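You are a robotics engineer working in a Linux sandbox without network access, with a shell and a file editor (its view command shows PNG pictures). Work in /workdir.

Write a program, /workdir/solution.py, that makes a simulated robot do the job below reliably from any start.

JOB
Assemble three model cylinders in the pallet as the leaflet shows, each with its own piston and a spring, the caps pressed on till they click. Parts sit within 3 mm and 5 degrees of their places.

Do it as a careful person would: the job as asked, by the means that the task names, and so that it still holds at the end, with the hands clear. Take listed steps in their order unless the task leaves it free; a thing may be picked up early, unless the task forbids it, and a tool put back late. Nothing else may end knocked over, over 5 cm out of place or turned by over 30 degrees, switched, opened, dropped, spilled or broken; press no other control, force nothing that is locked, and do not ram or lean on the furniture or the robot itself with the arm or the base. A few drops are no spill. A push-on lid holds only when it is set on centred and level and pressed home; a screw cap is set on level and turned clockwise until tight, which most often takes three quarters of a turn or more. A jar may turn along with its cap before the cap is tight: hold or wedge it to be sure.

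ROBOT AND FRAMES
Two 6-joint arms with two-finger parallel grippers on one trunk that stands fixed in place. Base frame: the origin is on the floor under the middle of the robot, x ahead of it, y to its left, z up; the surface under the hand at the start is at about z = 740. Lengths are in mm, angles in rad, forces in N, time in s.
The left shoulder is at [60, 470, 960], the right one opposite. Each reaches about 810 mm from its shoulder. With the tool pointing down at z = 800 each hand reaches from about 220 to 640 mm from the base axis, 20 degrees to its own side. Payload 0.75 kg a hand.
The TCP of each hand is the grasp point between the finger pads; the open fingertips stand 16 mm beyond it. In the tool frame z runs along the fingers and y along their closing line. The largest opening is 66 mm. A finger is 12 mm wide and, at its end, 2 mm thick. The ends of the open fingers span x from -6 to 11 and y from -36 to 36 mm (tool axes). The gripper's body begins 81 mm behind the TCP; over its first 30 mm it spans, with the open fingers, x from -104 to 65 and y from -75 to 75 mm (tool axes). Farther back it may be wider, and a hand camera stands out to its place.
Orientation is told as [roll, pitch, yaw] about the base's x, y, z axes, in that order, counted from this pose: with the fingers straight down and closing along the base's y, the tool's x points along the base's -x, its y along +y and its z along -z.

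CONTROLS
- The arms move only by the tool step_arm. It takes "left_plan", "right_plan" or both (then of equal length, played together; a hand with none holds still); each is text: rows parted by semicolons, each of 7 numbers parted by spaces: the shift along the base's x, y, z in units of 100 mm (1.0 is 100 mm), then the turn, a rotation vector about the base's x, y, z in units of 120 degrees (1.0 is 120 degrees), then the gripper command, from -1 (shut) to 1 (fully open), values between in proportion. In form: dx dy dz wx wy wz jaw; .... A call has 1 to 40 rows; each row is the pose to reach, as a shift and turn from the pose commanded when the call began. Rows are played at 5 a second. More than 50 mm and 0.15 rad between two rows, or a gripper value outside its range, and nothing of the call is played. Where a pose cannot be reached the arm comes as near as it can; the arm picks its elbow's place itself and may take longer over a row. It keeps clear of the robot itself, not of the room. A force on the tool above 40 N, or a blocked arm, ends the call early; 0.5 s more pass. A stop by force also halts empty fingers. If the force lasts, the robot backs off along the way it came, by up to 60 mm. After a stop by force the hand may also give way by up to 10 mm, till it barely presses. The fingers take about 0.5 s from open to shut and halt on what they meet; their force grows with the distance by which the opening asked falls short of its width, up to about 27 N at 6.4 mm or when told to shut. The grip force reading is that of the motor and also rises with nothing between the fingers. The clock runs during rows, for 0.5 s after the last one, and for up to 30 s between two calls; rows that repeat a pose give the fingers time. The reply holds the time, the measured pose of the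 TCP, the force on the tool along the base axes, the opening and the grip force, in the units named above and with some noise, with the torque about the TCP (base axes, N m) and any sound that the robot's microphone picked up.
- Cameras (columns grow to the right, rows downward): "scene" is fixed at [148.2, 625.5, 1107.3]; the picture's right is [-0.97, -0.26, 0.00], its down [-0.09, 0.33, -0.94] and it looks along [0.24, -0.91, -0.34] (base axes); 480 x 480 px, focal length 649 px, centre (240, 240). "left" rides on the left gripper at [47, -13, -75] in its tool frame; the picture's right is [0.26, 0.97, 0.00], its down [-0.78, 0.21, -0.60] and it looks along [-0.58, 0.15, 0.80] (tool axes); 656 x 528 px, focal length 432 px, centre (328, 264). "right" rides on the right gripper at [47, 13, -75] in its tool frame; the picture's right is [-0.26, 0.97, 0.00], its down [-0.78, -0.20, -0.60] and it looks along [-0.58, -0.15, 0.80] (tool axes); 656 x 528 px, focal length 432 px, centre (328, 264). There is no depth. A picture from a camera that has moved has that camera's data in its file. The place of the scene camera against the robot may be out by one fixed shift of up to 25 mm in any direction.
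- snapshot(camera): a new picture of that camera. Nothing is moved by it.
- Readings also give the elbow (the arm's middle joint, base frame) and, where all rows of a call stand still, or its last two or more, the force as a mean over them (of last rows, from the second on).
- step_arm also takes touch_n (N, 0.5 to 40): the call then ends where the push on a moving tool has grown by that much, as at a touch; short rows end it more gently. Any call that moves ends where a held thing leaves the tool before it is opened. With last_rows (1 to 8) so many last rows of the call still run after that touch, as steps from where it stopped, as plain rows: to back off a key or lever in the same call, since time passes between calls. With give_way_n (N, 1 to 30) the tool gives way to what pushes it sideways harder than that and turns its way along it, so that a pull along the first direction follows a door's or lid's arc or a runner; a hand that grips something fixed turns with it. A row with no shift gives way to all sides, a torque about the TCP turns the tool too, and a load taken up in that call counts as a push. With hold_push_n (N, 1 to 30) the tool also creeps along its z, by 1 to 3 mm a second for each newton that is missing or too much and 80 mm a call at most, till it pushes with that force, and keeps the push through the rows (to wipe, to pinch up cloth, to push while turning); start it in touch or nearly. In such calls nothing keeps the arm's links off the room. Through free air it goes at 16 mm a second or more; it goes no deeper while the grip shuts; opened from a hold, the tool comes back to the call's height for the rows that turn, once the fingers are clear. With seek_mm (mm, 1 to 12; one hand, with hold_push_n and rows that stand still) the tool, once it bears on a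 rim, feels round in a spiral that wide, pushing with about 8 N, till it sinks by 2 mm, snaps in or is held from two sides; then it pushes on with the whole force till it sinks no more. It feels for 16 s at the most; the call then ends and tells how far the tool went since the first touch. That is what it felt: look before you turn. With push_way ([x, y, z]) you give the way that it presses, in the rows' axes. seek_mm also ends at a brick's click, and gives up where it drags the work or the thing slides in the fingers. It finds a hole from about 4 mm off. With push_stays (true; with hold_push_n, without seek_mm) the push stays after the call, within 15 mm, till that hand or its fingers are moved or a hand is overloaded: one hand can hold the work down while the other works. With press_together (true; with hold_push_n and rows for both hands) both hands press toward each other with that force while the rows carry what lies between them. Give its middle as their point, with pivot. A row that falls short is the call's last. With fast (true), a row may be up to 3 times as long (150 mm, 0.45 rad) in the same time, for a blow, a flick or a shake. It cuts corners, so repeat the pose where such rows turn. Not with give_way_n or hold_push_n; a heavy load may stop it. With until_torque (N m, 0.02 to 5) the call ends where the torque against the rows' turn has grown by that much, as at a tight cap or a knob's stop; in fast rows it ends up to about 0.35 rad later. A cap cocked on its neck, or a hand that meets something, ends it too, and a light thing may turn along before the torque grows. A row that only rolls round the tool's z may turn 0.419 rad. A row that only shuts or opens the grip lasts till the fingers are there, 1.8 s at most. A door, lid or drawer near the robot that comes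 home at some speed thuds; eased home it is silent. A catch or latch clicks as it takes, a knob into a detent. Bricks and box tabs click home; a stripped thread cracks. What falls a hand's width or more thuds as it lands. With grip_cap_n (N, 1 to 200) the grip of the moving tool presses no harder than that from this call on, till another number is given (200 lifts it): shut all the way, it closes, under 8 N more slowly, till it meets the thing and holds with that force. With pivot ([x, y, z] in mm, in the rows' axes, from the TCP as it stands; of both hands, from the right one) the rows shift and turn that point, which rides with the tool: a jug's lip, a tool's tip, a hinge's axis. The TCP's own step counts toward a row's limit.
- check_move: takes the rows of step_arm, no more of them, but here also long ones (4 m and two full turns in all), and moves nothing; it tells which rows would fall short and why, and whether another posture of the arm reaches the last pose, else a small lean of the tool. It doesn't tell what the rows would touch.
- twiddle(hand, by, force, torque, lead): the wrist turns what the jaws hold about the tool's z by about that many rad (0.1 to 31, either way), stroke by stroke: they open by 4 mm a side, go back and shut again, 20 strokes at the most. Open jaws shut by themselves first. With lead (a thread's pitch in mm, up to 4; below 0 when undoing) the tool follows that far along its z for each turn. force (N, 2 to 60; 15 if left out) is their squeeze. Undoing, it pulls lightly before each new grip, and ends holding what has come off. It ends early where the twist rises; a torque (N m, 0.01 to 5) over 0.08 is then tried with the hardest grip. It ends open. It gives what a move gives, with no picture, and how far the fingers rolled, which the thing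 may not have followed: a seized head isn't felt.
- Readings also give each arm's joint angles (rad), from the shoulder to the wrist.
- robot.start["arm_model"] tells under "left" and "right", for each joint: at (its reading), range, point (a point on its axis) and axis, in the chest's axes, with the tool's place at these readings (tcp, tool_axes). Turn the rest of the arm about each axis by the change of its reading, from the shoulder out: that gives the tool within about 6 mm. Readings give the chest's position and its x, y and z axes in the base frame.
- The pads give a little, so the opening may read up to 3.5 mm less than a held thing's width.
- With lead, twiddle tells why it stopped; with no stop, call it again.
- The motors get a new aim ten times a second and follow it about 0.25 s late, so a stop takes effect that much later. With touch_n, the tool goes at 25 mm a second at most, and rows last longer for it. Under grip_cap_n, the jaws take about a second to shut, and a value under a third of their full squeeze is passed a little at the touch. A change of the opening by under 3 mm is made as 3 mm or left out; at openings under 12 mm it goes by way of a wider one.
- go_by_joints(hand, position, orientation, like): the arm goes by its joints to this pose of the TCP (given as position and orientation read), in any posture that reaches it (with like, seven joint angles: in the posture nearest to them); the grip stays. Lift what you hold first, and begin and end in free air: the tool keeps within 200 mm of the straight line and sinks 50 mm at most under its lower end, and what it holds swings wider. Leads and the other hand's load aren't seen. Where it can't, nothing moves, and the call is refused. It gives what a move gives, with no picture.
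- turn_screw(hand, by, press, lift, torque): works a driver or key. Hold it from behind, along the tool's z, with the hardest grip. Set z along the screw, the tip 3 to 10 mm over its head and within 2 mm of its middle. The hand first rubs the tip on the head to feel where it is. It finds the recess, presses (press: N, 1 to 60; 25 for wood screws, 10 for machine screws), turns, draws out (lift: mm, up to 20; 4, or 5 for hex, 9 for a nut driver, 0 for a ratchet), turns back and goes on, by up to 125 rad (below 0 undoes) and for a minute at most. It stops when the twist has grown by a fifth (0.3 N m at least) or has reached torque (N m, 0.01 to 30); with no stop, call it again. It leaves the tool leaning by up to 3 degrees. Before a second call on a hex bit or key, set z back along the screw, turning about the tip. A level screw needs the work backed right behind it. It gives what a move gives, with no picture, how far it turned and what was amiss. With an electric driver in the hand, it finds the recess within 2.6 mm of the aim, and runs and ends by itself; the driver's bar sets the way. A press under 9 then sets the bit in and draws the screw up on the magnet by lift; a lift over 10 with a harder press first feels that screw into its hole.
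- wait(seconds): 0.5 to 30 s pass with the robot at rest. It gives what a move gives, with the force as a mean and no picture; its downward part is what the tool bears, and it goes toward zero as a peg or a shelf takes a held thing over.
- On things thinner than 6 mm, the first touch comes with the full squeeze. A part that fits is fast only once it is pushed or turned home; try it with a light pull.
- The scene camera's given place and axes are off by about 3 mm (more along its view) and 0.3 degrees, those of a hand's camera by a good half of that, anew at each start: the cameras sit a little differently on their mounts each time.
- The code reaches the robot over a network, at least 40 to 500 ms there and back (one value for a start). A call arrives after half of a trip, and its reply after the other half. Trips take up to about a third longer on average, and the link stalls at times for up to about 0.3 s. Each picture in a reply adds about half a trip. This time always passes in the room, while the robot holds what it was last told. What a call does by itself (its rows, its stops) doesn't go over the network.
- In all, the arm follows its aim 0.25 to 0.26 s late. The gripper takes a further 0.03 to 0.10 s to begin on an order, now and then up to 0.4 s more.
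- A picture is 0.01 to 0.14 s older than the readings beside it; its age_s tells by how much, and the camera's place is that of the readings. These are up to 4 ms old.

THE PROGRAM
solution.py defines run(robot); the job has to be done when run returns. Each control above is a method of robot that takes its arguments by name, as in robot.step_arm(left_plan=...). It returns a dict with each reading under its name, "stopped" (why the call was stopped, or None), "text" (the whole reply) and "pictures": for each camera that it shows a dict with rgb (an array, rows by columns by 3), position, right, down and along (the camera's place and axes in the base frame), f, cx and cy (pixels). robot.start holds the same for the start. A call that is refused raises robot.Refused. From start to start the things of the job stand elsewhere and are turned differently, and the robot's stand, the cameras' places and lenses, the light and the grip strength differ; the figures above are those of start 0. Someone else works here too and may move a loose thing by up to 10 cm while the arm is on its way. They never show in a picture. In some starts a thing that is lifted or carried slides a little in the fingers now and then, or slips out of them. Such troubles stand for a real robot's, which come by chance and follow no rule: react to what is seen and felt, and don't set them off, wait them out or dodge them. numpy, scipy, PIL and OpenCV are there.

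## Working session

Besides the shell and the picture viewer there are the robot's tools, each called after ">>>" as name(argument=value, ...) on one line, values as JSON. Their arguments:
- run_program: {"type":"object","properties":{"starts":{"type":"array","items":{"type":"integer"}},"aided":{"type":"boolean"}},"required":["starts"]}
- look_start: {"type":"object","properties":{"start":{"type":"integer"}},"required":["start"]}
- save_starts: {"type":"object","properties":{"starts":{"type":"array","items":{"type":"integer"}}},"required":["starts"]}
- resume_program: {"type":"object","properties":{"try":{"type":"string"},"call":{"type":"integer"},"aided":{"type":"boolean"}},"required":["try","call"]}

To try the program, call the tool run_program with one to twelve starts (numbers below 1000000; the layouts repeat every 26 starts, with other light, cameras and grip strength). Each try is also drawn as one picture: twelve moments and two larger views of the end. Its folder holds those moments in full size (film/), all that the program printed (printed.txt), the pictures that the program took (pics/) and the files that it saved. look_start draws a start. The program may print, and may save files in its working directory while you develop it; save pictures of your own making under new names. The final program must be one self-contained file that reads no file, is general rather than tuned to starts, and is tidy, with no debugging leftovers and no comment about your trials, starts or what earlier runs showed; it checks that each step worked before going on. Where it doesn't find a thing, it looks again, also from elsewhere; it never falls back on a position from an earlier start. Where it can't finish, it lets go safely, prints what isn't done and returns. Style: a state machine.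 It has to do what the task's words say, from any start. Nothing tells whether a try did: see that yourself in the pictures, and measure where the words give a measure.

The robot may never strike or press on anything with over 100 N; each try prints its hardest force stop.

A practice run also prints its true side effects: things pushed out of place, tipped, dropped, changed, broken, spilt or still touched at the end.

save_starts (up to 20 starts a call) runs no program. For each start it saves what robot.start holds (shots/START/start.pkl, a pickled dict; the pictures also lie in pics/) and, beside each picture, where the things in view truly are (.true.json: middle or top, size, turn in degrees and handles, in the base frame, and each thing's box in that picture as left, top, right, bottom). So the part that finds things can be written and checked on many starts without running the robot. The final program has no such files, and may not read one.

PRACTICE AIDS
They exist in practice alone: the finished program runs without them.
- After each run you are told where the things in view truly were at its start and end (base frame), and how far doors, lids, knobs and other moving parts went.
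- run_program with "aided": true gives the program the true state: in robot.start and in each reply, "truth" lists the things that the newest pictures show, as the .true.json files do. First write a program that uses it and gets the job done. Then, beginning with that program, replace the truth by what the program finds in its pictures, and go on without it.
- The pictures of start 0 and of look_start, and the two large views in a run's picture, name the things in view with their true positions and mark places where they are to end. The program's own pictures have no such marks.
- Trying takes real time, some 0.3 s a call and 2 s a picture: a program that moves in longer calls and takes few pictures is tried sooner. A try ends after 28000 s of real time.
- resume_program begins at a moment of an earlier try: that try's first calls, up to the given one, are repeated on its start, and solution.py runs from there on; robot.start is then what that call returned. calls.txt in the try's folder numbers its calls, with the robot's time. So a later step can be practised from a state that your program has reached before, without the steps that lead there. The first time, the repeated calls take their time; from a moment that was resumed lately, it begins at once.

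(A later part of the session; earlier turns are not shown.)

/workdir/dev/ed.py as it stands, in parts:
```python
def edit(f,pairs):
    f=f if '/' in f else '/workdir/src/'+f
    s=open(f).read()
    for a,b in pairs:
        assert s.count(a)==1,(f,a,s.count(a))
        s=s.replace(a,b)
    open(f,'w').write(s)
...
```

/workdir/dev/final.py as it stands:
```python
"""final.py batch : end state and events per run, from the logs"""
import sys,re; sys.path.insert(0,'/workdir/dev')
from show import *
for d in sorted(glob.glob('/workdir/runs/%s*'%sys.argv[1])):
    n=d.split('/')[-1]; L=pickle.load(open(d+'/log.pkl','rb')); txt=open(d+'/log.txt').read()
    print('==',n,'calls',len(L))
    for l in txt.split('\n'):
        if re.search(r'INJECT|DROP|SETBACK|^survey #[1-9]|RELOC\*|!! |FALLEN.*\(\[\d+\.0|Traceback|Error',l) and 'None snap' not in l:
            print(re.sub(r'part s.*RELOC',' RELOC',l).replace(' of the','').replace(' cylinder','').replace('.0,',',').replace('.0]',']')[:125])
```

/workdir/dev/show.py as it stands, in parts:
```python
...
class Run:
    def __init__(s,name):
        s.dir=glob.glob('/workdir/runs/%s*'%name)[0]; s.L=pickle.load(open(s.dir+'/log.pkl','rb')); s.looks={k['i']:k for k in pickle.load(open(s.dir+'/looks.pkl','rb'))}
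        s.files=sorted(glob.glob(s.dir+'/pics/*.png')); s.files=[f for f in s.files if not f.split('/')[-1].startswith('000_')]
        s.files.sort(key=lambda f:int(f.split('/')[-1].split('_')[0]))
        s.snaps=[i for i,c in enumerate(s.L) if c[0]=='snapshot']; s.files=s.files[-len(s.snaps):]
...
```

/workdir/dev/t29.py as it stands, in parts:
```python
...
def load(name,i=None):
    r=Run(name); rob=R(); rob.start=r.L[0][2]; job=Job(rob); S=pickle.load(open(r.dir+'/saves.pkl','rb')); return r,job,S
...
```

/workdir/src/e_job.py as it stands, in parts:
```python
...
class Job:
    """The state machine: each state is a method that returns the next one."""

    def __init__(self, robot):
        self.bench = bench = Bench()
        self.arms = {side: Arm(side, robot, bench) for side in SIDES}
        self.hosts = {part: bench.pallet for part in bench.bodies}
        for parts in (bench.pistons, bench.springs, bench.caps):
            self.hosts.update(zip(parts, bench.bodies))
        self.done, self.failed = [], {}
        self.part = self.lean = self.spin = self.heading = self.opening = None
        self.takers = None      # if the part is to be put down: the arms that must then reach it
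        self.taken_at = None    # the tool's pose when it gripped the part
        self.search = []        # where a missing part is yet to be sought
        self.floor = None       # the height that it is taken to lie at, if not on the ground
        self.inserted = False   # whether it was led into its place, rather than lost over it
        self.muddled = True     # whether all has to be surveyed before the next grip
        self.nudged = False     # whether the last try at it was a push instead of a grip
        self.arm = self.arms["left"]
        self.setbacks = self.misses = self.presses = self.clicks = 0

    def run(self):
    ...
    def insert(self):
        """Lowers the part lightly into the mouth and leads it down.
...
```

```bash
cd /workdir; sort -k2 -n /tmp/mem.log | tail -1; python3 dev/final.py 027; python3 dev/t48.py 027 piston | head -22
```

```text
01:44:52 1975
== 027_start1376 calls 353
   SETBACK #106 insert piston black: it would not go in
   SETBACK #138 insert piston silver: it would not go in
   SETBACK #194 insert spring red: it would not go in
== 027_start1481 calls 387
   !! #184 stopped in row 17 (right hand): the held thing left the tool; the commanded pose is now the measured one None
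   SETBACK #186 recover spring silver: the hand was stopped again and again
   SETBACK #187 miss spring silver: it is never where it seemed to be
   FALLEN #189 hunt 10s ([294, -222, 748], 90) [([292, -219, 748], 90)]
   FALLEN #191 examine 7s ([294, -222, 748], 90) [([292, -219, 748], 90)]
   FALLEN #193 approach 5s ([294, -222, 748], 88) [([292, -219, 748], 90)]
   SETBACK #193 approach spring silver: it is out fingers' reach
   FALLEN #195 approach 4s ([294, -222, 748], 92) [([292, -219, 748], 90)]
   FALLEN #215 examine 6s ([323, -509, 750], 0) []
   look #302 r n3 gap 38.5  RELOC* 0.49>0.77
== 027_start1582 calls 349
== 027_start1792 calls 342
   !! #51 stopped in row 9 (left hand): the held thing left the tool; the commanded pose is now the measured one None
   SETBACK #53 recover silver body: the hand was stopped again and again
   SETBACK #54 miss silver body: it is never where it seemed to be
   FALLEN #56 hunt 26s ([374, 175, 758], 0) [([376, 172, 757], 0)]
   FALLEN #58 examine 16s ([374, 175, 758], 0) [([376, 172, 757], 0)]
   SETBACK #144 insert piston silver: it would not go in
== 027_start1897 calls 373
   look #231 r n3 gap 28.1  RELOC* 0.46>0.72
== 027_start2002 calls 391
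   !! #32 stopped in row 5 (left hand): the held thing left the tool; the commanded pose is now the measured one None
   SETBACK #34 recover red body: the hand was stopped again and again
   SETBACK #115 put_aside piston black: it would not stay straight in the fingers
   FALLEN #126 examine 9s ([290, -516, 749], 0) [([289, -517, 749], 0)]
   !! #137 stopped in row 35 (right hand): the held thing left the tool; the commanded pose is now the measured one None
   SETBACK #139 recover piston black: the hand was stopped again and again
   SETBACK #140 miss piston black: it is never where it seemed to be
   FALLEN #142 hunt 13s ([299, -261, 749], 0) [([296, -262, 749], 0)]
   FALLEN #144 examine 11s ([298, -261, 749], 0) [([296, -262, 749], 0)]
   SETBACK #166 insert piston black: it would not go in
== 027_start2107 calls 390
   SETBACK #132 insert piston black: it would not go in
   look #136 r n4 gap 6.5  RELOC* 0.51>0.67
   SETBACK #254 put_aside spring silver: it would not stay straight in the fingers
   look #367 r n3 gap 38.6  RELOC* 0.54>0.74
in at glide 8 reach 535.0
    0 [ 0.3 -0.  26.1] [0.7 0.6 1.4]
    1 [ 0.5  0.2 17.5] [1.  0.4 1. ]
    2 [ 0.4 -0.3 14.9] [0.6 0.5 1.2]
in at rub1 12 reach 531.0
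    0 [ 0.1  0.1 26.1] [0.8 0.5 1.8]
    1 [ 1.7  0.  20.4] [0.8 0.7 1. ]
    2 [-1.5 -0.1 16.9] [0.6 0.5 1.4]
later/never 6 reach 558.0
    0 [ 0.2 -0.2 26.3] [0.5 0.4 1.3]
    1 [ 1.4  0.1 21.2] [0.4 0.7 1.5]
    2 [ 0.2 -0.1 21.2] [0.9 0.7 1.7]
    3 [ 1.2  0.  19.9] [0.6 0.7 2.8]
start1376 l 598 [ 1.6 -0.1 30.4] [ 0.9  0.1 19.1] [-2.  -0.3 14.9] [ 2.3 -1.5 20.2]
start1376 l 654 [ 0.5 -0.2 25.4] [ 1.3 -0.9 19.3] [-0.5 -0.8 23.8] [ 1.6 -0.6 23.9] [-1.7 -0.5 19.9]
start1792 l 653 [-0.2  1.2 26.3] [ 0.5  0.8 22.5] [-0.8  0.7 16.3] [ 1.5  1.  18.9]
start2002 r 461 [-0.6 -0.2 25.9] [ 2.   0.8 22.7] [ 1.5  1.  22.4] [ 1.9  1.2 22.4] [ 1.1  1.  21.9]
start2107 r 488 [ 0.3 -0.5 26.4] [ 1.7  1.1 18.9] [-0.6 -0.4 19. ] [ 1.7  0.4 18.9] [-0.8 -0.1 18.9]
second rub worked
start1376 l 654 [ 0.9  0.5 22.8] [ 0.  -0.9 20.5] [ 0.6 -0.6 19.1] [-2.1 -0.3 15.3] [ 0.8 -0.5 16.4]
start1481 l 633 [ 1.1 -0.1 21.5] [-0.8  0.5 19.4] [ 0.3 -0.4 20.1] [-1.1 -0.2 18.7] [ 1.1 -0.3 16.1]
start2002 r 461 [ 1.4 -0.6 21.7] [ 1.3  0.1 21.9] [ 1.1  0.2 15.2] [-0.5  0.2 13.8]
```

```bash
cd /workdir && python3 - <<'E'
import sys; sys.path.insert(0,'dev')
from ed import *
edit('e_job.py',[('''    """The state machine: each state is a method that returns the next one."""
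''','''    """The state machine: each state is a method that returns the next one.

    To begin:            survey > find_pallet > choose
    For each part:       plan > approach > pick > lift > bring > align > insert > release > verify > choose
    A cap, once set on:  verify > press > verify
    A part not there:    miss > hunt > examine > plan
    A part hemmed in:    plan > nudge > miss
    A useless grip:      put_aside > set_down > plan
    A stop or a slip:    recover > bring, verify or plan
    Too many setbacks:   give_up > set_down > choose
    To end:              choose > finish > report
    """
''')])
E
dev/build.sh; grep -n -i -E "print|debug|trial|todo|open\(|pickle|truth" solution.py
```

```text
2133 solution.py
698:            trial = nudged(pose, np.r_[0, 0, 0, vector])
699:            score = picture.showing(shape).scores(camera, posed(trial, curve),
700:                                                  patch._replace(points=carry(trial, patch.points)), shifts, blur)
702:                best = (shifted(trial, shifts[score.argmax()]), float(score.max()))
2127:                print("Not done: the %s is not fitted (%s)." % (part.name, reason))
2129:            print("All three cylinders are assembled.")
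```

>>> run_program(starts=[3001,3002,3003,3004,3005,3006,3007,3008,3009,3010], aided=false)

```text
start 3001: the program ran to its end; ended at 1143 s after 342 calls; force stops 0; side effects: none; picture: runs/028_start3001/film.png
truly, at the start (base frame, mm): wide-bore body middle [405.0, 50.0, 757.0], turned 90.0 degrees; wide piston middle [338.0, 105.0, 754.0], turned 90.0 degrees; return spring middle [362.0, -441.0, 751.0], turned 101.0 degrees; narrow-bore body middle [405.0, 160.0, 757.0], turned 90.0 degrees; narrow piston middle [338.0, 50.0, 754.0], turned 90.0 degrees; return spring middle [349.0, -345.0, 751.0], turned -35.0 degrees; wide-bore body middle [405.0, 105.0, 757.0], turned 90.0 degrees; wide piston middle [345.0, 145.0, 754.0], turned 54.0 degrees; return spring middle [366.0, -401.0, 751.0], turned 70.0 degrees; cylinder cap middle [415.0, -390.0, 759.0], turned 82.0 degrees; cylinder cap middle [408.0, -445.0, 759.0], turned 82.0 degrees; cylinder cap middle [422.0, -336.0, 759.0], turned 82.0 degrees; assembly pallet middle [378.0, -140.0, 752.0], turned -90.0 degrees; blue parts tray middle [373.0, 105.0, 746.0], turned -90.0 degrees; upper coils middle [349.0, -345.0, 759.0], slid to 0.0 (shut 0.0, open 8.0); upper coils middle [366.0, -401.0, 759.0], slid to 0.0 (shut 0.0, open 8.0)
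truly, at the end (base frame, mm): wide-bore body middle [377.0, -76.0, 767.0], turned 78.0 degrees; wide piston middle [378.0, -204.0, 766.0], turned 71.0 degrees; narrow-bore body middle [377.0, -140.0, 767.0], turned 5.0 degrees; narrow piston middle [377.0, -140.0, 766.0], turned 78.0 degrees; wide-bore body middle [378.0, -204.0, 767.0], turned 54.0 degrees; wide piston middle [378.0, -76.0, 766.0], turned 47.0 degrees; cylinder cap middle [377.0, -76.0, 781.0], turned 106.0 degrees; cylinder cap middle [377.0, -140.0, 781.0], turned 125.0 degrees; cylinder cap middle [378.0, -204.0, 781.0], turned 102.0 degrees; green parts tray middle [383.0, -386.0, 749.0], turned -97.0 degrees; shirt basket middle [500.0, 395.0, 765.0], turned -90.0 degrees; blue t-shirt middle [502.0, -669.0, 780.0], its own corners (two of the hem, then the upper outer ends) [[546.0, -728.0, 745.0], [498.0, -692.0, 745.0], [509.0, -570.0, 745.0], [585.0, -708.0, 745.0]], the middle of its top edge [495.0, -644.0, 801.0], 17% lying open; shirt basket middle [500.0, -665.0, 765.0], turned -90.0 degrees; assembly pallet middle [378.0, -140.0, 752.0], turned -90.0 degrees; blue parts tray middle [373.0, 105.0, 746.0], turned -90.0 degrees; leaflet middle [634.0, -123.0, 873.0], turned -89.0 degrees
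truly, parts that move: upper coils slides from 0 (shut) to 8 (open) mm: 0 at the start, 0 to 2.5 on the way, 2.4 at the end
All three cylinders are assembled.

start 3002: the program ran to its end; ended at 1358 s after 364 calls; force stops 0; side effects: none; picture: runs/028_start3002/film.png
truly, at the start (base frame, mm): wide-bore body middle [455.0, 100.0, 757.0], turned 90.0 degrees; wide piston middle [388.0, 155.0, 754.0], turned 90.0 degrees; return spring middle [417.0, -378.0, 751.0], turned -94.0 degrees; narrow-bore body middle [455.0, 210.0, 757.0], turned 90.0 degrees; narrow piston middle [388.0, 100.0, 754.0], turned 90.0 degrees; return spring middle [384.0, -294.0, 751.0], turned -157.0 degrees; wide-bore body middle [455.0, 155.0, 757.0], turned 90.0 degrees; wide piston middle [404.0, 193.0, 754.0], turned -154.0 degrees; return spring middle [401.0, -342.0, 751.0], turned 93.0 degrees; cylinder cap middle [468.0, -338.0, 759.0], turned 93.0 degrees; cylinder cap middle [471.0, -393.0, 759.0], turned 93.0 degrees; cylinder cap middle [465.0, -283.0, 759.0], turned 93.0 degrees; blue parts tray middle [423.0, 155.0, 746.0], turned -90.0 degrees; assembly pallet middle [428.0, -90.0, 752.0], turned -90.0 degrees; upper coils middle [384.0, -294.0, 759.0], slid to 0.0 (shut 0.0, open 8.0); upper coils middle [401.0, -342.0, 759.0], slid to 0.0 (shut 0.0, open 8.0)
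truly, at the end (base frame, mm): wide-bore body middle [428.0, -26.0, 767.0], turned 80.0 degrees; return spring middle [427.0, -28.0, 765.0], turned -61.0 degrees; narrow-bore body middle [428.0, -91.0, 767.0], turned 50.0 degrees; narrow piston middle [428.0, -91.0, 766.0], turned 85.0 degrees; return spring middle [428.0, -90.0, 765.0], turned -140.0 degrees; wide-bore body middle [427.0, -154.0, 767.0], turned -19.0 degrees; wide piston middle [428.0, -154.0, 766.0], turned 97.0 degrees; return spring middle [428.0, -154.0, 765.0], turned 111.0 degrees; cylinder cap middle [427.0, -154.0, 781.0], turned 128.0 degrees; cylinder cap middle [428.0, -91.0, 781.0], turned 128.0 degrees; cylinder cap middle [428.0, -26.0, 781.0], turned 102.0 degrees; green parts tray middle [434.0, -341.0, 749.0], turned -87.0 degrees; shirt basket middle [550.0, 445.0, 765.0], turned -90.0 degrees; blue t-shirt middle [552.0, -619.0, 780.0], its own corners (two of the hem, then the upper outer ends) [[596.0, -678.0, 745.0], [548.0, -642.0, 745.0], [559.0, -520.0, 745.0], [635.0, -658.0, 745.0]], the middle of its top edge [545.0, -594.0, 801.0], 17% lying open; shirt basket middle [550.0, -615.0, 765.0], turned -90.0 degrees; upper coils middle [428.0, -154.0, 771.0], slid to 2.4 (shut 0.0, open 8.0)
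truly, parts that move: upper coils slides from 0 (shut) to 8 (open) mm: 0 at the start, 0 to 2.5 on the way, 2.4 at the end
All three cylinders are assembled.

start 3003: the program ran to its end; ended at 1277 s after 361 calls; force stops 0; side effects: none; picture: runs/028_start3003/film.png
truly, at the start (base frame, mm): wide-bore body middle [394.0, 96.0, 757.0], turned 88.0 degrees; wide piston middle [329.0, 154.0, 754.0], turned 88.0 degrees; return spring middle [329.0, -374.0, 751.0], turned 145.0 degrees; narrow-bore body middle [398.0, 206.0, 757.0], turned 88.0 degrees; narrow piston middle [327.0, 99.0, 754.0], turned 88.0 degrees; return spring middle [338.0, -303.0, 751.0], turned 147.0 degrees; wide-bore body middle [396.0, 151.0, 757.0], turned 88.0 degrees; wide piston middle [332.0, 209.0, 754.0], turned 88.0 degrees; return spring middle [338.0, -335.0, 751.0], turned 90.0 degrees; cylinder cap middle [405.0, -335.0, 759.0], turned 90.0 degrees; cylinder cap middle [405.0, -390.0, 759.0], turned 90.0 degrees; cylinder cap middle [405.0, -280.0, 759.0], turned 90.0 degrees; blue parts tray middle [364.0, 152.0, 746.0], turned -92.0 degrees; assembly pallet middle [378.0, -90.0, 752.0], turned -90.0 degrees; upper coils middle [338.0, -303.0, 759.0], slid to 0.0 (shut 0.0, open 8.0); upper coils middle [338.0, -335.0, 759.0], slid to 0.0 (shut 0.0, open 8.0)
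truly, at the end (base frame, mm): wide-bore body middle [377.0, -26.0, 767.0], turned 78.0 degrees; return spring middle [378.0, -90.0, 765.0], turned 175.0 degrees; narrow-bore body middle [378.0, -90.0, 767.0], turned 47.0 degrees; return spring middle [377.0, -154.0, 765.0], turned 146.0 degrees; wide-bore body middle [378.0, -154.0, 767.0], turned -15.0 degrees; wide piston middle [378.0, -155.0, 766.0], turned -11.0 degrees; return spring middle [379.0, -24.0, 765.0], turned 118.0 degrees; cylinder cap middle [378.0, -90.0, 781.0], turned 103.0 degrees; cylinder cap middle [378.0, -154.0, 781.0], turned 122.0 degrees; cylinder cap middle [377.0, -26.0, 781.0], turned 115.0 degrees; green parts tray middle [370.0, -335.0, 749.0], turned -90.0 degrees; blue t-shirt middle [502.0, -619.0, 780.0], its own corners (two of the hem, then the upper outer ends) [[546.0, -678.0, 745.0], [498.0, -642.0, 745.0], [509.0, -520.0, 745.0], [585.0, -658.0, 745.0]], the middle of its top edge [495.0, -594.0, 801.0], 17% lying open; shirt basket middle [500.0, -615.0, 765.0], turned -90.0 degrees; upper coils middle [377.0, -154.0, 771.0], slid to 2.4 (shut 0.0, open 8.0); blue parts tray middle [364.0, 152.0, 746.0], turned -92.0 degrees; upper coils middle [378.0, -90.0, 771.0], slid to 2.5 (shut 0.0, open 8.0)
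truly, parts that move: upper coils slides from 0 (shut) to 8 (open) mm: 0 at the start, 0 to 2.5 on the way, 2.5 at the end
All three cylinders are assembled.

start 3004: the program ran to its end; ended at 1262 s after 367 calls; force stops 0; side effects: none; picture: runs/028_start3004/film.png
truly, at the start (base frame, mm): wide-bore body middle [405.0, 100.0, 757.0], turned 90.0 degrees; wide piston middle [355.0, 154.0, 754.0], turned -35.0 degrees; return spring middle [346.0, -390.0, 751.0], turned 86.0 degrees; narrow-bore body middle [405.0, 210.0, 757.0], turned 90.0 degrees; narrow piston middle [338.0, 100.0, 754.0], turned 90.0 degrees; return spring middle [353.0, -280.0, 751.0], turned 86.0 degrees; wide-bore body middle [405.0, 155.0, 757.0], turned 90.0 degrees; wide piston middle [338.0, 210.0, 754.0], turned 90.0 degrees; return spring middle [349.0, -335.0, 751.0], turned 86.0 degrees; cylinder cap middle [416.0, -340.0, 759.0], turned 86.0 degrees; cylinder cap middle [413.0, -394.0, 759.0], turned 86.0 degrees; cylinder cap middle [420.0, -285.0, 759.0], turned 86.0 degrees; blue parts tray middle [373.0, 155.0, 746.0], turned -90.0 degrees; assembly pallet middle [378.0, -90.0, 752.0], turned -90.0 degrees; upper coils middle [353.0, -280.0, 759.0], slid to 0.0 (shut 0.0, open 8.0); orange t-shirt middle [502.0, 441.0, 780.0], its own corners (two of the hem, then the upper outer ends) [[546.0, 382.0, 745.0], [498.0, 418.0, 745.0], [509.0, 540.0, 745.0], [585.0, 402.0, 745.0]], the middle of its top edge [495.0, 466.0, 801.0], 17% lying open
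truly, at the end (base frame, mm): wide-bore body middle [378.0, -26.0, 767.0], turned 80.0 degrees; return spring middle [378.0, -28.0, 765.0], turned 124.0 degrees; narrow-bore body middle [378.0, -90.0, 767.0], turned 55.0 degrees; narrow piston middle [378.0, -90.0, 766.0], turned 82.0 degrees; return spring middle [379.0, -154.0, 765.0], turned 100.0 degrees; wide-bore body middle [378.0, -155.0, 767.0], turned 3.0 degrees; wide piston middle [378.0, -154.0, 766.0], turned 13.0 degrees; return spring middle [378.0, -91.0, 765.0], turned 111.0 degrees; cylinder cap middle [378.0, -90.0, 781.0], turned 101.0 degrees; cylinder cap middle [378.0, -155.0, 781.0], turned 120.0 degrees; cylinder cap middle [378.0, -26.0, 781.0], turned 113.0 degrees; green parts tray middle [384.0, -338.0, 749.0], turned -94.0 degrees; blue t-shirt middle [502.0, -619.0, 780.0], its own corners (two of the hem, then the upper outer ends) [[546.0, -678.0, 745.0], [498.0, -642.0, 745.0], [509.0, -520.0, 745.0], [585.0, -658.0, 745.0]], the middle of its top edge [495.0, -594.0, 801.0], 17% lying open; shirt basket middle [500.0, -615.0, 765.0], turned -90.0 degrees; upper coils middle [379.0, -154.0, 771.0], slid to 2.4 (shut 0.0, open 8.0); blue parts tray middle [373.0, 155.0, 746.0], turned -90.0 degrees
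truly, parts that move: upper coils slides from 0 (shut) to 8 (open) mm: 0 at the start, 0 to 2.5 on the way, 2.4 at the end
All three cylinders are assembled.

start 3005: the program ran to its end; ended at 1232 s after 361 calls; force stops 0; side effects: none; picture: runs/028_start3005/film.png
truly, at the start (base frame, mm): wide-bore body middle [410.0, -1.0, 757.0], turned 91.0 degrees; wide piston middle [343.0, 53.0, 754.0], turned 91.0 degrees; return spring middle [324.0, -478.0, 751.0], turned -80.0 degrees; narrow-bore body middle [409.0, 109.0, 757.0], turned 91.0 degrees; narrow piston middle [367.0, -1.0, 754.0], turned 111.0 degrees; return spring middle [338.0, -380.0, 751.0], turned 90.0 degrees; wide-bore body middle [410.0, 54.0, 757.0], turned 91.0 degrees; wide piston middle [342.0, 108.0, 754.0], turned 91.0 degrees; return spring middle [358.0, -449.0, 751.0], turned 1.0 degrees; cylinder cap middle [405.0, -435.0, 759.0], turned 90.0 degrees; cylinder cap middle [405.0, -490.0, 759.0], turned 90.0 degrees; cylinder cap middle [405.0, -380.0, 759.0], turned 90.0 degrees; assembly pallet middle [378.0, -190.0, 752.0], turned -90.0 degrees; upper coils middle [338.0, -380.0, 759.0], slid to 0.0 (shut 0.0, open 8.0); blue parts tray middle [378.0, 54.0, 746.0], turned -89.0 degrees; leaflet middle [625.0, -149.0, 873.0], turned -92.0 degrees
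truly, at the end (base frame, mm): wide-bore body middle [378.0, -127.0, 767.0], turned 84.0 degrees; wide piston middle [377.0, -254.0, 766.0], turned 64.0 degrees; narrow-bore body middle [378.0, -190.0, 767.0], turned 60.0 degrees; narrow piston middle [379.0, -191.0, 766.0], turned 99.0 degrees; wide-bore body middle [377.0, -254.0, 767.0], turned 65.0 degrees; wide piston middle [378.0, -126.0, 766.0], turned 80.0 degrees; cylinder cap middle [378.0, -127.0, 781.0], turned 147.0 degrees; cylinder cap middle [378.0, -190.0, 781.0], turned 139.0 degrees; cylinder cap middle [377.0, -254.0, 781.0], turned 125.0 degrees; green parts tray middle [373.0, -435.0, 749.0], turned -90.0 degrees; orange t-shirt middle [502.0, 341.0, 780.0], its own corners (two of the hem, then the upper outer ends) [[546.0, 282.0, 745.0], [498.0, 318.0, 745.0], [509.0, 440.0, 745.0], [585.0, 302.0, 745.0]], the middle of its top edge [495.0, 366.0, 801.0], 17% lying open; shirt basket middle [500.0, 345.0, 765.0], turned -90.0 degrees; assembly pallet middle [378.0, -190.0, 752.0], turned -90.0 degrees; blue t-shirt middle [502.0, -719.0, 780.0], its own corners (two of the hem, then the upper outer ends) [[546.0, -778.0, 745.0], [498.0, -742.0, 745.0], [509.0, -620.0, 745.0], [585.0, -758.0, 745.0]], the middle of its top edge [495.0, -694.0, 801.0], 17% lying open; shirt basket middle [500.0, -715.0, 765.0], turned -90.0 degrees; leaflet middle [625.0, -149.0, 873.0], turned -92.0 degrees
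truly, parts that move: upper coils slides from 0 (shut) to 8 (open) mm: 0 at the start, 0 to 2.5 on the way, 2.4 at the end
All three cylinders are assembled.

start 3006: the program ran to its end; ended at 1187 s after 364 calls; force stops 0; side effects: none; picture: runs/028_start3006/film.png
truly, at the start (base frame, mm): wide-bore body middle [405.0, 50.0, 757.0], turned 90.0 degrees; wide piston middle [338.0, 105.0, 754.0], turned 90.0 degrees; return spring middle [358.0, -425.0, 751.0], turned 114.0 degrees; narrow-bore body middle [405.0, 160.0, 757.0], turned 90.0 degrees; narrow piston middle [338.0, 50.0, 754.0], turned 90.0 degrees; return spring middle [355.0, -331.0, 751.0], turned -172.0 degrees; wide-bore body middle [405.0, 105.0, 757.0], turned 90.0 degrees; wide piston middle [338.0, 160.0, 754.0], turned 90.0 degrees; return spring middle [360.0, -383.0, 751.0], turned 177.0 degrees; cylinder cap middle [405.0, -385.0, 759.0], turned 90.0 degrees; cylinder cap middle [405.0, -440.0, 759.0], turned 90.0 degrees; cylinder cap middle [405.0, -330.0, 759.0], turned 90.0 degrees; blue parts tray middle [373.0, 105.0, 746.0], turned -90.0 degrees; upper coils middle [355.0, -331.0, 759.0], slid to 0.0 (shut 0.0, open 8.0); assembly pallet middle [378.0, -140.0, 752.0], turned -90.0 degrees; upper coils middle [360.0, -383.0, 759.0], slid to 0.0 (shut 0.0, open 8.0)
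truly, at the end (base frame, mm): wide-bore body middle [378.0, -76.0, 767.0], turned 85.0 degrees; wide piston middle [378.0, -77.0, 766.0], turned 83.0 degrees; return spring middle [378.0, -140.0, 765.0], turned 139.0 degrees; narrow-bore body middle [378.0, -140.0, 767.0], turned -11.0 degrees; narrow piston middle [378.0, -140.0, 766.0], turned 78.0 degrees; return spring middle [380.0, -204.0, 765.0], turned -161.0 degrees; wide-bore body middle [378.0, -204.0, 767.0], turned 55.0 degrees; wide piston middle [377.0, -204.0, 766.0], turned -6.0 degrees; return spring middle [377.0, -77.0, 765.0], turned -147.0 degrees; cylinder cap middle [378.0, -76.0, 781.0], turned 145.0 degrees; cylinder cap middle [378.0, -204.0, 781.0], turned 123.0 degrees; cylinder cap middle [378.0, -140.0, 781.0], turned 96.0 degrees; green parts tray middle [373.0, -385.0, 749.0], turned -90.0 degrees; shirt basket middle [500.0, 395.0, 765.0], turned -90.0 degrees; upper coils middle [380.0, -204.0, 771.0], slid to 2.4 (shut 0.0, open 8.0); blue t-shirt middle [502.0, -669.0, 780.0], its own corners (two of the hem, then the upper outer ends) [[547.0, -728.0, 745.0], [499.0, -692.0, 745.0], [509.0, -570.0, 745.0], [585.0, -708.0, 745.0]], the middle of its top edge [495.0, -644.0, 801.0], 17% lying open
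truly, parts that move: upper coils slides from 0 (shut) to 8 (open) mm: 0 at the start, 0 to 2.5 on the way, 2.4 at the end
All three cylinders are assembled.

start 3007: the program ran to its end; ended at 1511 s after 426 calls; force stops 0; side effects: none; picture: runs/028_start3007/film.png
truly, at the start (base frame, mm): wide-bore body middle [505.0, 100.0, 757.0], turned 90.0 degrees; wide piston middle [438.0, 155.0, 754.0], turned 90.0 degrees; return spring middle [438.0, -390.0, 751.0], turned 90.0 degrees; narrow-bore body middle [505.0, 210.0, 757.0], turned 90.0 degrees; narrow piston middle [427.0, 121.0, 754.0], turned 23.0 degrees; return spring middle [438.0, -280.0, 751.0], turned 90.0 degrees; wide-bore body middle [505.0, 155.0, 757.0], turned 90.0 degrees; wide piston middle [438.0, 210.0, 754.0], turned 90.0 degrees; return spring middle [441.0, -354.0, 751.0], turned -14.0 degrees; cylinder cap middle [505.0, -335.0, 759.0], turned 90.0 degrees; cylinder cap middle [505.0, -390.0, 759.0], turned 90.0 degrees; cylinder cap middle [505.0, -280.0, 759.0], turned 90.0 degrees; blue parts tray middle [473.0, 155.0, 746.0], turned -90.0 degrees; upper coils middle [438.0, -280.0, 759.0], slid to 0.0 (shut 0.0, open 8.0); assembly pallet middle [478.0, -90.0, 752.0], turned -90.0 degrees; upper coils middle [441.0, -354.0, 759.0], slid to 0.0 (shut 0.0, open 8.0)
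truly, at the end (base frame, mm): wide-bore body middle [478.0, -26.0, 767.0], turned 94.0 degrees; return spring middle [477.0, -90.0, 765.0], turned 119.0 degrees; narrow-bore body middle [478.0, -90.0, 767.0], turned 6.0 degrees; return spring middle [480.0, -155.0, 765.0], turned 100.0 degrees; wide-bore body middle [478.0, -154.0, 767.0], turned 6.0 degrees; wide piston middle [478.0, -154.0, 766.0], turned -2.0 degrees; return spring middle [478.0, -27.0, 765.0], turned 18.0 degrees; cylinder cap middle [478.0, -26.0, 781.0], turned 107.0 degrees; cylinder cap middle [478.0, -154.0, 781.0], turned 117.0 degrees; cylinder cap middle [478.0, -90.0, 781.0], turned 95.0 degrees; green parts tray middle [471.0, -336.0, 749.0], turned -90.0 degrees; shirt basket middle [600.0, 445.0, 765.0], turned -90.0 degrees; blue t-shirt middle [602.0, -619.0, 780.0], its own corners (two of the hem, then the upper outer ends) [[646.0, -678.0, 745.0], [598.0, -642.0, 745.0], [609.0, -520.0, 745.0], [685.0, -658.0, 745.0]], the middle of its top edge [595.0, -594.0, 801.0], 17% lying open; upper coils middle [480.0, -156.0, 771.0], slid to 2.4 (shut 0.0, open 8.0); blue parts tray middle [473.0, 155.0, 746.0], turned -90.0 degrees; shirt basket middle [600.0, -615.0, 765.0], turned -90.0 degrees
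truly, parts that move: upper coils slides from 0 (shut) to 8 (open) mm: 0 at the start, 0 to 2.5 on the way, 2.4 at the end
All three cylinders are assembled.

start 3008: the program ran to its end; ended at 1187 s after 350 calls; force stops 0; side effects: none; picture: runs/028_start3008/film.png
truly, at the start (base frame, mm): wide-bore body middle [455.0, 0.0, 757.0], turned 90.0 degrees; wide piston middle [388.0, 55.0, 754.0], turned 90.0 degrees; return spring middle [388.0, -490.0, 751.0], turned 90.0 degrees; narrow-bore body middle [467.0, 111.0, 757.0], turned -10.0 degrees; narrow piston middle [388.0, 0.0, 754.0], turned 90.0 degrees; return spring middle [388.0, -380.0, 751.0], turned 90.0 degrees; wide-bore body middle [455.0, 55.0, 757.0], turned 90.0 degrees; wide piston middle [388.0, 110.0, 754.0], turned 90.0 degrees; return spring middle [391.0, -414.0, 751.0], turned -134.0 degrees; cylinder cap middle [455.0, -435.0, 759.0], turned 90.0 degrees; cylinder cap middle [455.0, -490.0, 759.0], turned 90.0 degrees; cylinder cap middle [455.0, -380.0, 759.0], turned 90.0 degrees; assembly pallet middle [428.0, -190.0, 752.0], turned -90.0 degrees; upper coils middle [388.0, -380.0, 759.0], slid to 0.0 (shut 0.0, open 8.0); blue parts tray middle [423.0, 55.0, 746.0], turned -90.0 degrees; upper coils middle [391.0, -414.0, 759.0], slid to 0.0 (shut 0.0, open 8.0)
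truly, at the end (base frame, mm): wide-bore body middle [428.0, -127.0, 767.0], turned 86.0 degrees; return spring middle [428.0, -190.0, 765.0], turned 131.0 degrees; narrow-bore body middle [427.0, -190.0, 767.0], turned -121.0 degrees; narrow piston middle [427.0, -191.0, 766.0], turned 73.0 degrees; return spring middle [428.0, -255.0, 765.0], turned 105.0 degrees; wide-bore body middle [427.0, -254.0, 767.0], turned 67.0 degrees; return spring middle [426.0, -127.0, 765.0], turned -100.0 degrees; cylinder cap middle [428.0, -127.0, 781.0], turned 128.0 degrees; cylinder cap middle [427.0, -190.0, 781.0], turned 131.0 degrees; cylinder cap middle [427.0, -254.0, 781.0], turned 122.0 degrees; green parts tray middle [421.0, -436.0, 749.0], turned -90.0 degrees; upper coils middle [428.0, -255.0, 771.0], slid to 2.4 (shut 0.0, open 8.0); shirt basket middle [550.0, 345.0, 765.0], turned -90.0 degrees; assembly pallet middle [428.0, -190.0, 752.0], turned -90.0 degrees; upper coils middle [426.0, -127.0, 771.0], slid to 2.4 (shut 0.0, open 8.0); blue t-shirt middle [552.0, -719.0, 780.0], its own corners (two of the hem, then the upper outer ends) [[596.0, -778.0, 745.0], [548.0, -742.0, 745.0], [559.0, -620.0, 745.0], [635.0, -758.0, 745.0]], the middle of its top edge [545.0, -694.0, 801.0], 17% lying open
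truly, parts that move: upper coils slides from 0 (shut) to 8 (open) mm: 0 at the start, 0 to 2.5 on the way, 2.4 at the end
All three cylinders are assembled.

start 3009: the program ran to its end; ended at 1251 s after 373 calls; force stops 0; side effects: none; picture: runs/028_start3009/film.png
truly, at the start (base frame, mm): wide-bore body middle [405.0, 100.0, 757.0], turned 90.0 degrees; wide piston middle [360.0, 159.0, 754.0], turned -71.0 degrees; narrow-bore body middle [405.0, 210.0, 757.0], turned 90.0 degrees; narrow piston middle [338.0, 100.0, 754.0], turned 90.0 degrees; return spring middle [357.0, -296.0, 751.0], turned -128.0 degrees; wide-bore body middle [405.0, 155.0, 757.0], turned 90.0 degrees; wide piston middle [338.0, 210.0, 754.0], turned 90.0 degrees; return spring middle [338.0, -335.0, 751.0], turned 90.0 degrees; cylinder cap middle [405.0, -335.0, 759.0], turned 90.0 degrees; cylinder cap middle [405.0, -390.0, 759.0], turned 90.0 degrees; cylinder cap middle [405.0, -280.0, 759.0], turned 90.0 degrees; assembly pallet middle [378.0, -90.0, 752.0], turned -90.0 degrees; upper coils middle [357.0, -296.0, 759.0], slid to 0.0 (shut 0.0, open 8.0); upper coils middle [338.0, -335.0, 759.0], slid to 0.0 (shut 0.0, open 8.0); leaflet middle [628.0, -129.0, 873.0], turned -84.0 degrees; blue parts tray middle [373.0, 155.0, 746.0], turned -90.0 degrees
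truly, at the end (base frame, mm): wide-bore body middle [378.0, -26.0, 767.0], turned 78.0 degrees; return spring middle [379.0, -25.0, 765.0], turned 161.0 degrees; narrow-bore body middle [378.0, -90.0, 767.0], turned 66.0 degrees; narrow piston middle [378.0, -91.0, 766.0], turned 83.0 degrees; return spring middle [377.0, -156.0, 765.0], turned -115.0 degrees; wide-bore body middle [378.0, -154.0, 767.0], turned 17.0 degrees; wide piston middle [378.0, -154.0, 766.0], turned 22.0 degrees; return spring middle [378.0, -90.0, 765.0], turned 114.0 degrees; cylinder cap middle [378.0, -26.0, 781.0], turned 107.0 degrees; cylinder cap middle [378.0, -154.0, 781.0], turned 121.0 degrees; cylinder cap middle [378.0, -90.0, 781.0], turned 112.0 degrees; orange t-shirt middle [502.0, 441.0, 780.0], its own corners (two of the hem, then the upper outer ends) [[546.0, 382.0, 745.0], [498.0, 418.0, 745.0], [508.0, 540.0, 745.0], [585.0, 402.0, 745.0]], the middle of its top edge [495.0, 466.0, 801.0], 17% lying open; green parts tray middle [373.0, -334.0, 749.0], turned -90.0 degrees; shirt basket middle [500.0, 445.0, 765.0], turned -90.0 degrees; blue t-shirt middle [502.0, -619.0, 780.0], its own corners (two of the hem, then the upper outer ends) [[547.0, -678.0, 745.0], [499.0, -642.0, 745.0], [509.0, -520.0, 745.0], [585.0, -658.0, 745.0]], the middle of its top edge [495.0, -594.0, 801.0], 17% lying open; shirt basket middle [500.0, -615.0, 765.0], turned -90.0 degrees
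truly, parts that move: upper coils slides from 0 (shut) to 8 (open) mm: 0 at the start, 0 to 2.5 on the way, 2.4 at the end
All three cylinders are assembled.

start 3010: the program ran to its end; ended at 1078 s after 327 calls; force stops 0; side effects: none; picture: runs/028_start3010/film.png
truly, at the start (base frame, mm): wide-bore body middle [455.0, 150.0, 757.0], turned 90.0 degrees; wide piston middle [388.0, 205.0, 754.0], turned 90.0 degrees; return spring middle [388.0, -340.0, 751.0], turned 90.0 degrees; narrow-bore body middle [455.0, 260.0, 757.0], turned 90.0 degrees; narrow piston middle [406.0, 173.0, 754.0], turned 9.0 degrees; return spring middle [388.0, -230.0, 751.0], turned 90.0 degrees; wide-bore body middle [455.0, 205.0, 757.0], turned 90.0 degrees; wide piston middle [394.0, 251.0, 754.0], turned -136.0 degrees; return spring middle [383.0, -299.0, 751.0], turned 178.0 degrees; cylinder cap middle [455.0, -285.0, 759.0], turned 90.0 degrees; cylinder cap middle [455.0, -340.0, 759.0], turned 90.0 degrees; cylinder cap middle [455.0, -230.0, 759.0], turned 90.0 degrees; blue parts tray middle [423.0, 205.0, 746.0], turned -90.0 degrees; assembly pallet middle [428.0, -40.0, 752.0], turned -90.0 degrees; upper coils middle [388.0, -230.0, 759.0], slid to 0.0 (shut 0.0, open 8.0); upper coils middle [383.0, -299.0, 759.0], slid to 0.0 (shut 0.0, open 8.0)
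truly, at the end (base frame, mm): wide-bore body middle [429.0, 24.0, 767.0], turned 78.0 degrees; narrow-bore body middle [428.0, -41.0, 767.0], turned 60.0 degrees; return spring middle [428.0, -105.0, 765.0], turned 99.0 degrees; wide-bore body middle [428.0, -104.0, 767.0], turned 79.0 degrees; wide piston middle [428.0, -104.0, 766.0], turned 169.0 degrees; cylinder cap middle [429.0, 24.0, 781.0], turned 103.0 degrees; cylinder cap middle [428.0, -104.0, 781.0], turned 117.0 degrees; cylinder cap middle [428.0, -41.0, 781.0], turned 109.0 degrees; green parts tray middle [422.0, -285.0, 749.0], turned -90.0 degrees; orange t-shirt middle [552.0, 491.0, 780.0], its own corners (two of the hem, then the upper outer ends) [[596.0, 432.0, 745.0], [548.0, 468.0, 745.0], [559.0, 590.0, 745.0], [635.0, 452.0, 745.0]], the middle of its top edge [545.0, 516.0, 801.0], 17% lying open; shirt basket middle [550.0, 495.0, 765.0], turned -90.0 degrees; blue t-shirt middle [552.0, -569.0, 780.0], its own corners (two of the hem, then the upper outer ends) [[596.0, -628.0, 745.0], [548.0, -592.0, 745.0], [559.0, -470.0, 745.0], [635.0, -608.0, 745.0]], the middle of its top edge [545.0, -544.0, 801.0], 17% lying open; shirt basket middle [550.0, -565.0, 765.0], turned -90.0 degrees; blue parts tray middle [423.0, 205.0, 746.0], turned -90.0 degrees; upper coils middle [428.0, -105.0, 771.0], slid to 2.4 (shut 0.0, open 8.0); assembly pallet middle [428.0, -40.0, 752.0], turned -90.0 degrees
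truly, parts that move: upper coils slides from 0 (shut) to 8 (open) mm: 0 at the start, 0 to 2.5 on the way, 2.4 at the end
All three cylinders are assembled.
```

```bash
cd /workdir; cp solution.py /workdir/dev/solution_028.py; ls runs/028_start3010; sed -n 1,6p runs/028_start3010/calls.txt; grep -v -E "^[0-9]+[ ,:.]+.*(step_arm|snapshot)[^a-z]*$" runs/028_start3010/calls.txt | head -5; ls runs/028_start3010/pics | sed -n '1,12p'; cat runs/028_start3010/pics/$(ls runs/028_start3010/pics | grep json | tail -1); ls runs/028_start3010/film
```

```text
calls.txt
film
film.png
pics
printed.txt
solution.py
1 5.6 s step_arm
2 8.8 s step_arm
3 8.9 s snapshot
4 22.4 s step_arm
5 24.6 s step_arm
6 24.7 s snapshot
000_left.json
000_left.png
000_right.json
000_right.png
000_scene.json
000_scene.png
004_left.json
004_left.png
008_left.json
008_left.png
011_left.json
011_left.png
{"position": [374.7, -136.4, 912.7], "right": [-0.4685, 0.8813, 0.0617], "down": [0.6446, 0.2932, 0.7061], "along": [0.6042, 0.3707, -0.7054], "f": 431.9, "cx": 328.0, "cy": 264.0, "age_s": 0.077}00_0s.png
01_46s.png
02_109s.png
03_145s.png
04_188s.png
05_245s.png
06_342s.png
07_430s.png
08_545s.png
09_679s.png
10_891s.png
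11_1078s.png
```

View /workdir/runs/028_start3010/film.png

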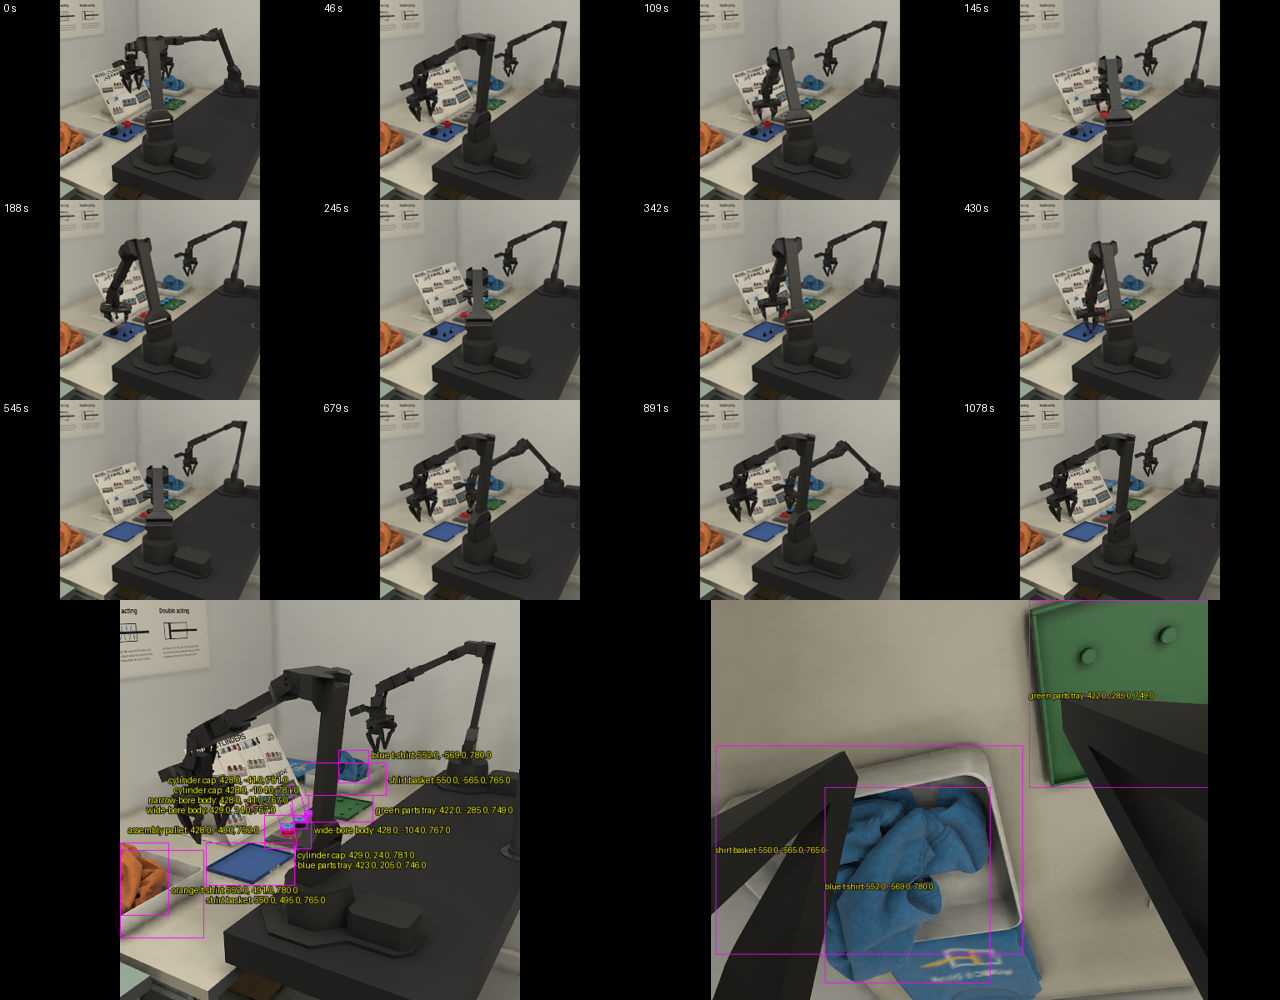

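```bash
cd /workdir && cat > dev/bores.py <<'E'
"""bores.py BATCH start:px,py ... : per run, last close view of each open bore, and the last picture"""
import sys,glob,json,numpy as np,cv2
rows=[]; S=150
for a in sys.argv[2:]:
    s,p=a.split(':'); px,py=map(float,p.split(',')); d=glob.glob('/workdir/runs/%s_start%s'%(sys.argv[1],s))[0]
    files=sorted([f for f in glob.glob(d+'/pics/*.png') if '/000_' not in f],key=lambda f:int(f.split('/')[-1].split('_')[0])); row=[]
    for y in (64,0,-64):
        c=np.array([px,py+y,778.]); got=np.zeros((S,S,3),np.uint8)
        for f in files[::-1]:
            j=json.load(open(f[:-3]+'json')); v=c-j['position']; z=v@j['along']
            if z<40 or np.linalg.norm(v)>165 or -v[2]/np.linalg.norm(v)<.62: continue
            u=np.array([j['cx']+j['f']*(v@j['right'])/z,j['cy']+j['f']*(v@j['down'])/z])
            if abs(u[0]-328)>130 or not 60<u[1]<470: continue
            k=S/(2*30*j['f']/z); im=cv2.warpAffine(cv2.imread(f),np.array([[k,0,S/2-k*u[0]],[0,k,S/2-k*u[1]]]),(S,S),flags=cv2.INTER_AREA)
            b,g,r=np.moveaxis(im[15:-15,15:-15]+4.,2,0)
            if ((b>1.45*r)&(g>1.25*r)&(b>70)).mean()>.02: continue
            got=np.uint8(255*(im/255)**.7); cv2.putText(got,'%s #%s'%(s,f.split('/')[-1][:3]),(2,12),0,.4,(0,255,255)); break
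        row.append(got)
    row.append(cv2.resize(cv2.imread(files[-1]),(186,S),interpolation=cv2.INTER_AREA)); rows.append(np.hstack(row))
if len(rows)%2: rows.append(rows[0]*0)
cv2.imwrite('/tmp/v/bores.png',np.vstack([np.hstack(rows[i:i+2]) for i in range(0,len(rows),2)]))
E
mkdir -p /tmp/v; python3 dev/bores.py 028 3001:378,-140 3002:428,-90 3003:378,-90 3004:378,-90 3005:378,-190 3006:378,-140 3007:478,-90 3008:428,-190 3009:378,-90 3010:428,-40
```

```text
(no output)
```

View /tmp/v/bores.png

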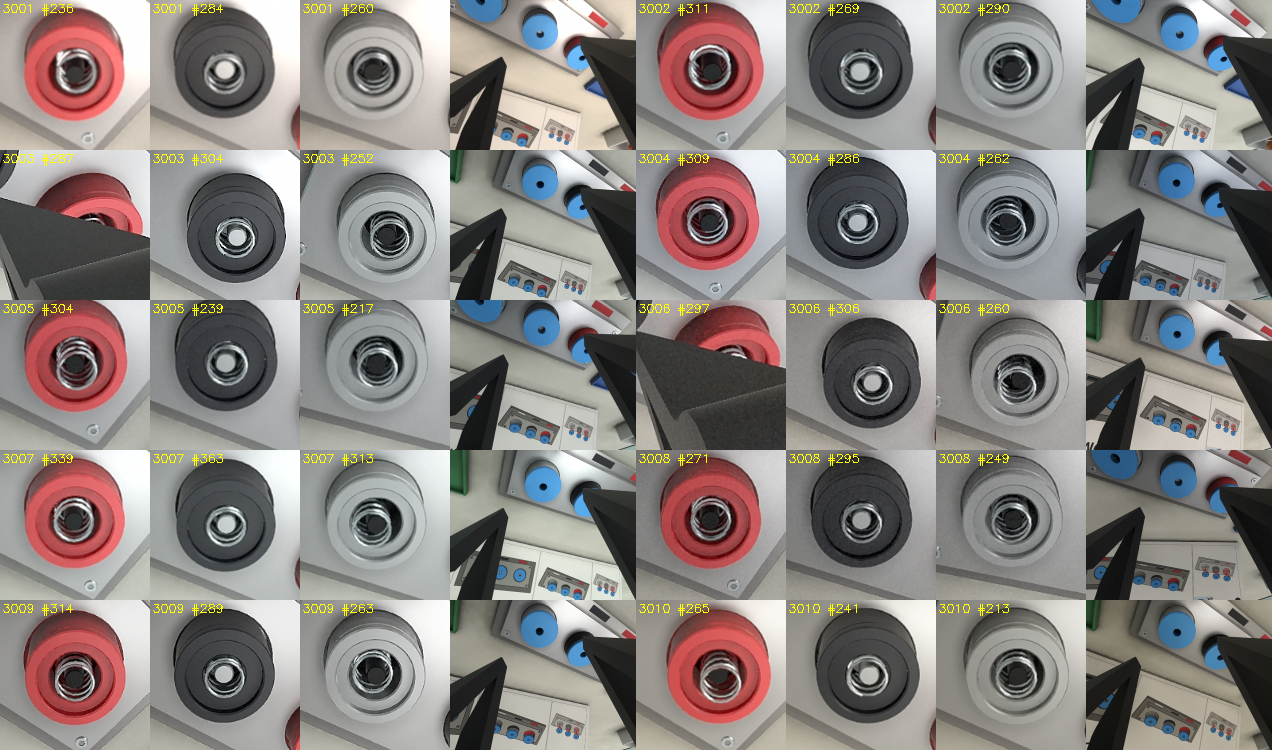

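```bash
cd /workdir && sed -i 's/if abs(u\[0\]-328)>130 or not 60<u\[1\]<470: continue/if abs(u[0]-328)>70 or not 60<u[1]<470: continue/' dev/bores.py && python3 dev/bores.py 028 3003:378,-90 3006:378,-140; cat dev/x5.py; cat dev/x6.py
```

```text
def run(robot):
    global MOST_SETBACKS
    MOST_SETBACKS = 14
    def body(job, spy):
        seed = int(abs(robot.start['left_position'][0]) * 10 + abs(robot.start['right_position'][1]) * 1000) + SALT
        rng = np.random.default_rng(seed); b = job.bench
        todo = {p for parts, n in zip((b.bodies, b.pistons, b.springs, b.caps), COUNTS) for p in rng.permutation(parts)[:n]}
        play = Arm.play; count = [0]
        def play2(arm, path):
            part = job.part
            if job.now != 'bring' or part not in todo or arm is not job.arm or len(path) < 8: return play(arm, path)
            todo.discard(part); count[0] = 0
            k = int(rng.integers(max(1, len(path) - LATE), len(path) - 2))
            cmds = [arm.commanding(q) for q in path[:k + 3]]
            scale = np.array([100] * 3 + [np.radians(120)] * 3); jaw = min(1, 2 * (handling(part).width + 12) / WIDE - 1)
            if k > 30: arm.send(cmds[:k - 20]); cmds = cmds[k - 20:]; k = 20
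            rows = [np.r_[twist_between(arm.command, c) / scale, -1 if i < k else jaw] for i, c in enumerate(cmds)]
            try: arm.read(spy.step_arm(**{arm.side + '_plan': '; '.join(' '.join('%.6f' % v for v in r) for r in rows)}))
            except spy.Refused: todo.add(part); return play(arm, path)
            arm.command = cmds[-1]; arm.take_bearings(); arm.grip(0)
            say('DROP #%d %s row %d/%d at' % (len(LOG) - 1, part.name, k, len(path)), (part.place() - b.centre).round())
            raise Interrupted('test')
        Arm.play = play2
        fallen = Bench.find_fallen
        def fallen3(s, *a, **k):
            count[0] += 1
            if count[0] > LIMIT:
                count[0] = 0; todo.difference_update({p for p in todo if p.shape.kind == job.part.shape.kind}); raise Unfinished('test limit')
            return fallen(s, *a, **k)
        Bench.find_fallen = fallen3
        route = job.route; pushed = set()
        def route2(*a):
            if NUDGE and slant(job.part.pose()) > 60 and job.part not in pushed: return None
            return route(*a)
        nudge = job.nudge
        def nudge2():
            pushed.add(job.part); m = job.part.middle(); r = nudge(); say('nudge-> #%d' % (len(LOG) - 1), m.round(), (job.part.middle() - m).round()); return r
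        job.route, job.nudge = route2, nudge2
        job.run()
    hooked(robot, body)
SALT, LIMIT, COUNTS, LATE, NUDGE = 0, 20, (2, 3, 3, 3), 7, True

def run(robot):
    def body(job, spy):
        bring = job.bring; hit = set()
        def bring2():
            n = len(job.done)
            if n in (2, 4, 9) and n not in hit:
                hit.add(n); arm = job.arm; change = np.zeros(len(ERRORS))
                change[15:18] = {2: (30, -28, 4), 4: (-25, 36, 6), 9: (38, 22, 0)}[n]; change[3] = 0.04
                arm.correct(change); arm.goal = arm.pose(); shout('   INJECT', n, job.part.name)
            return bring()
        job.bring = bring2
        job.run()
    hooked(robot, body)
```

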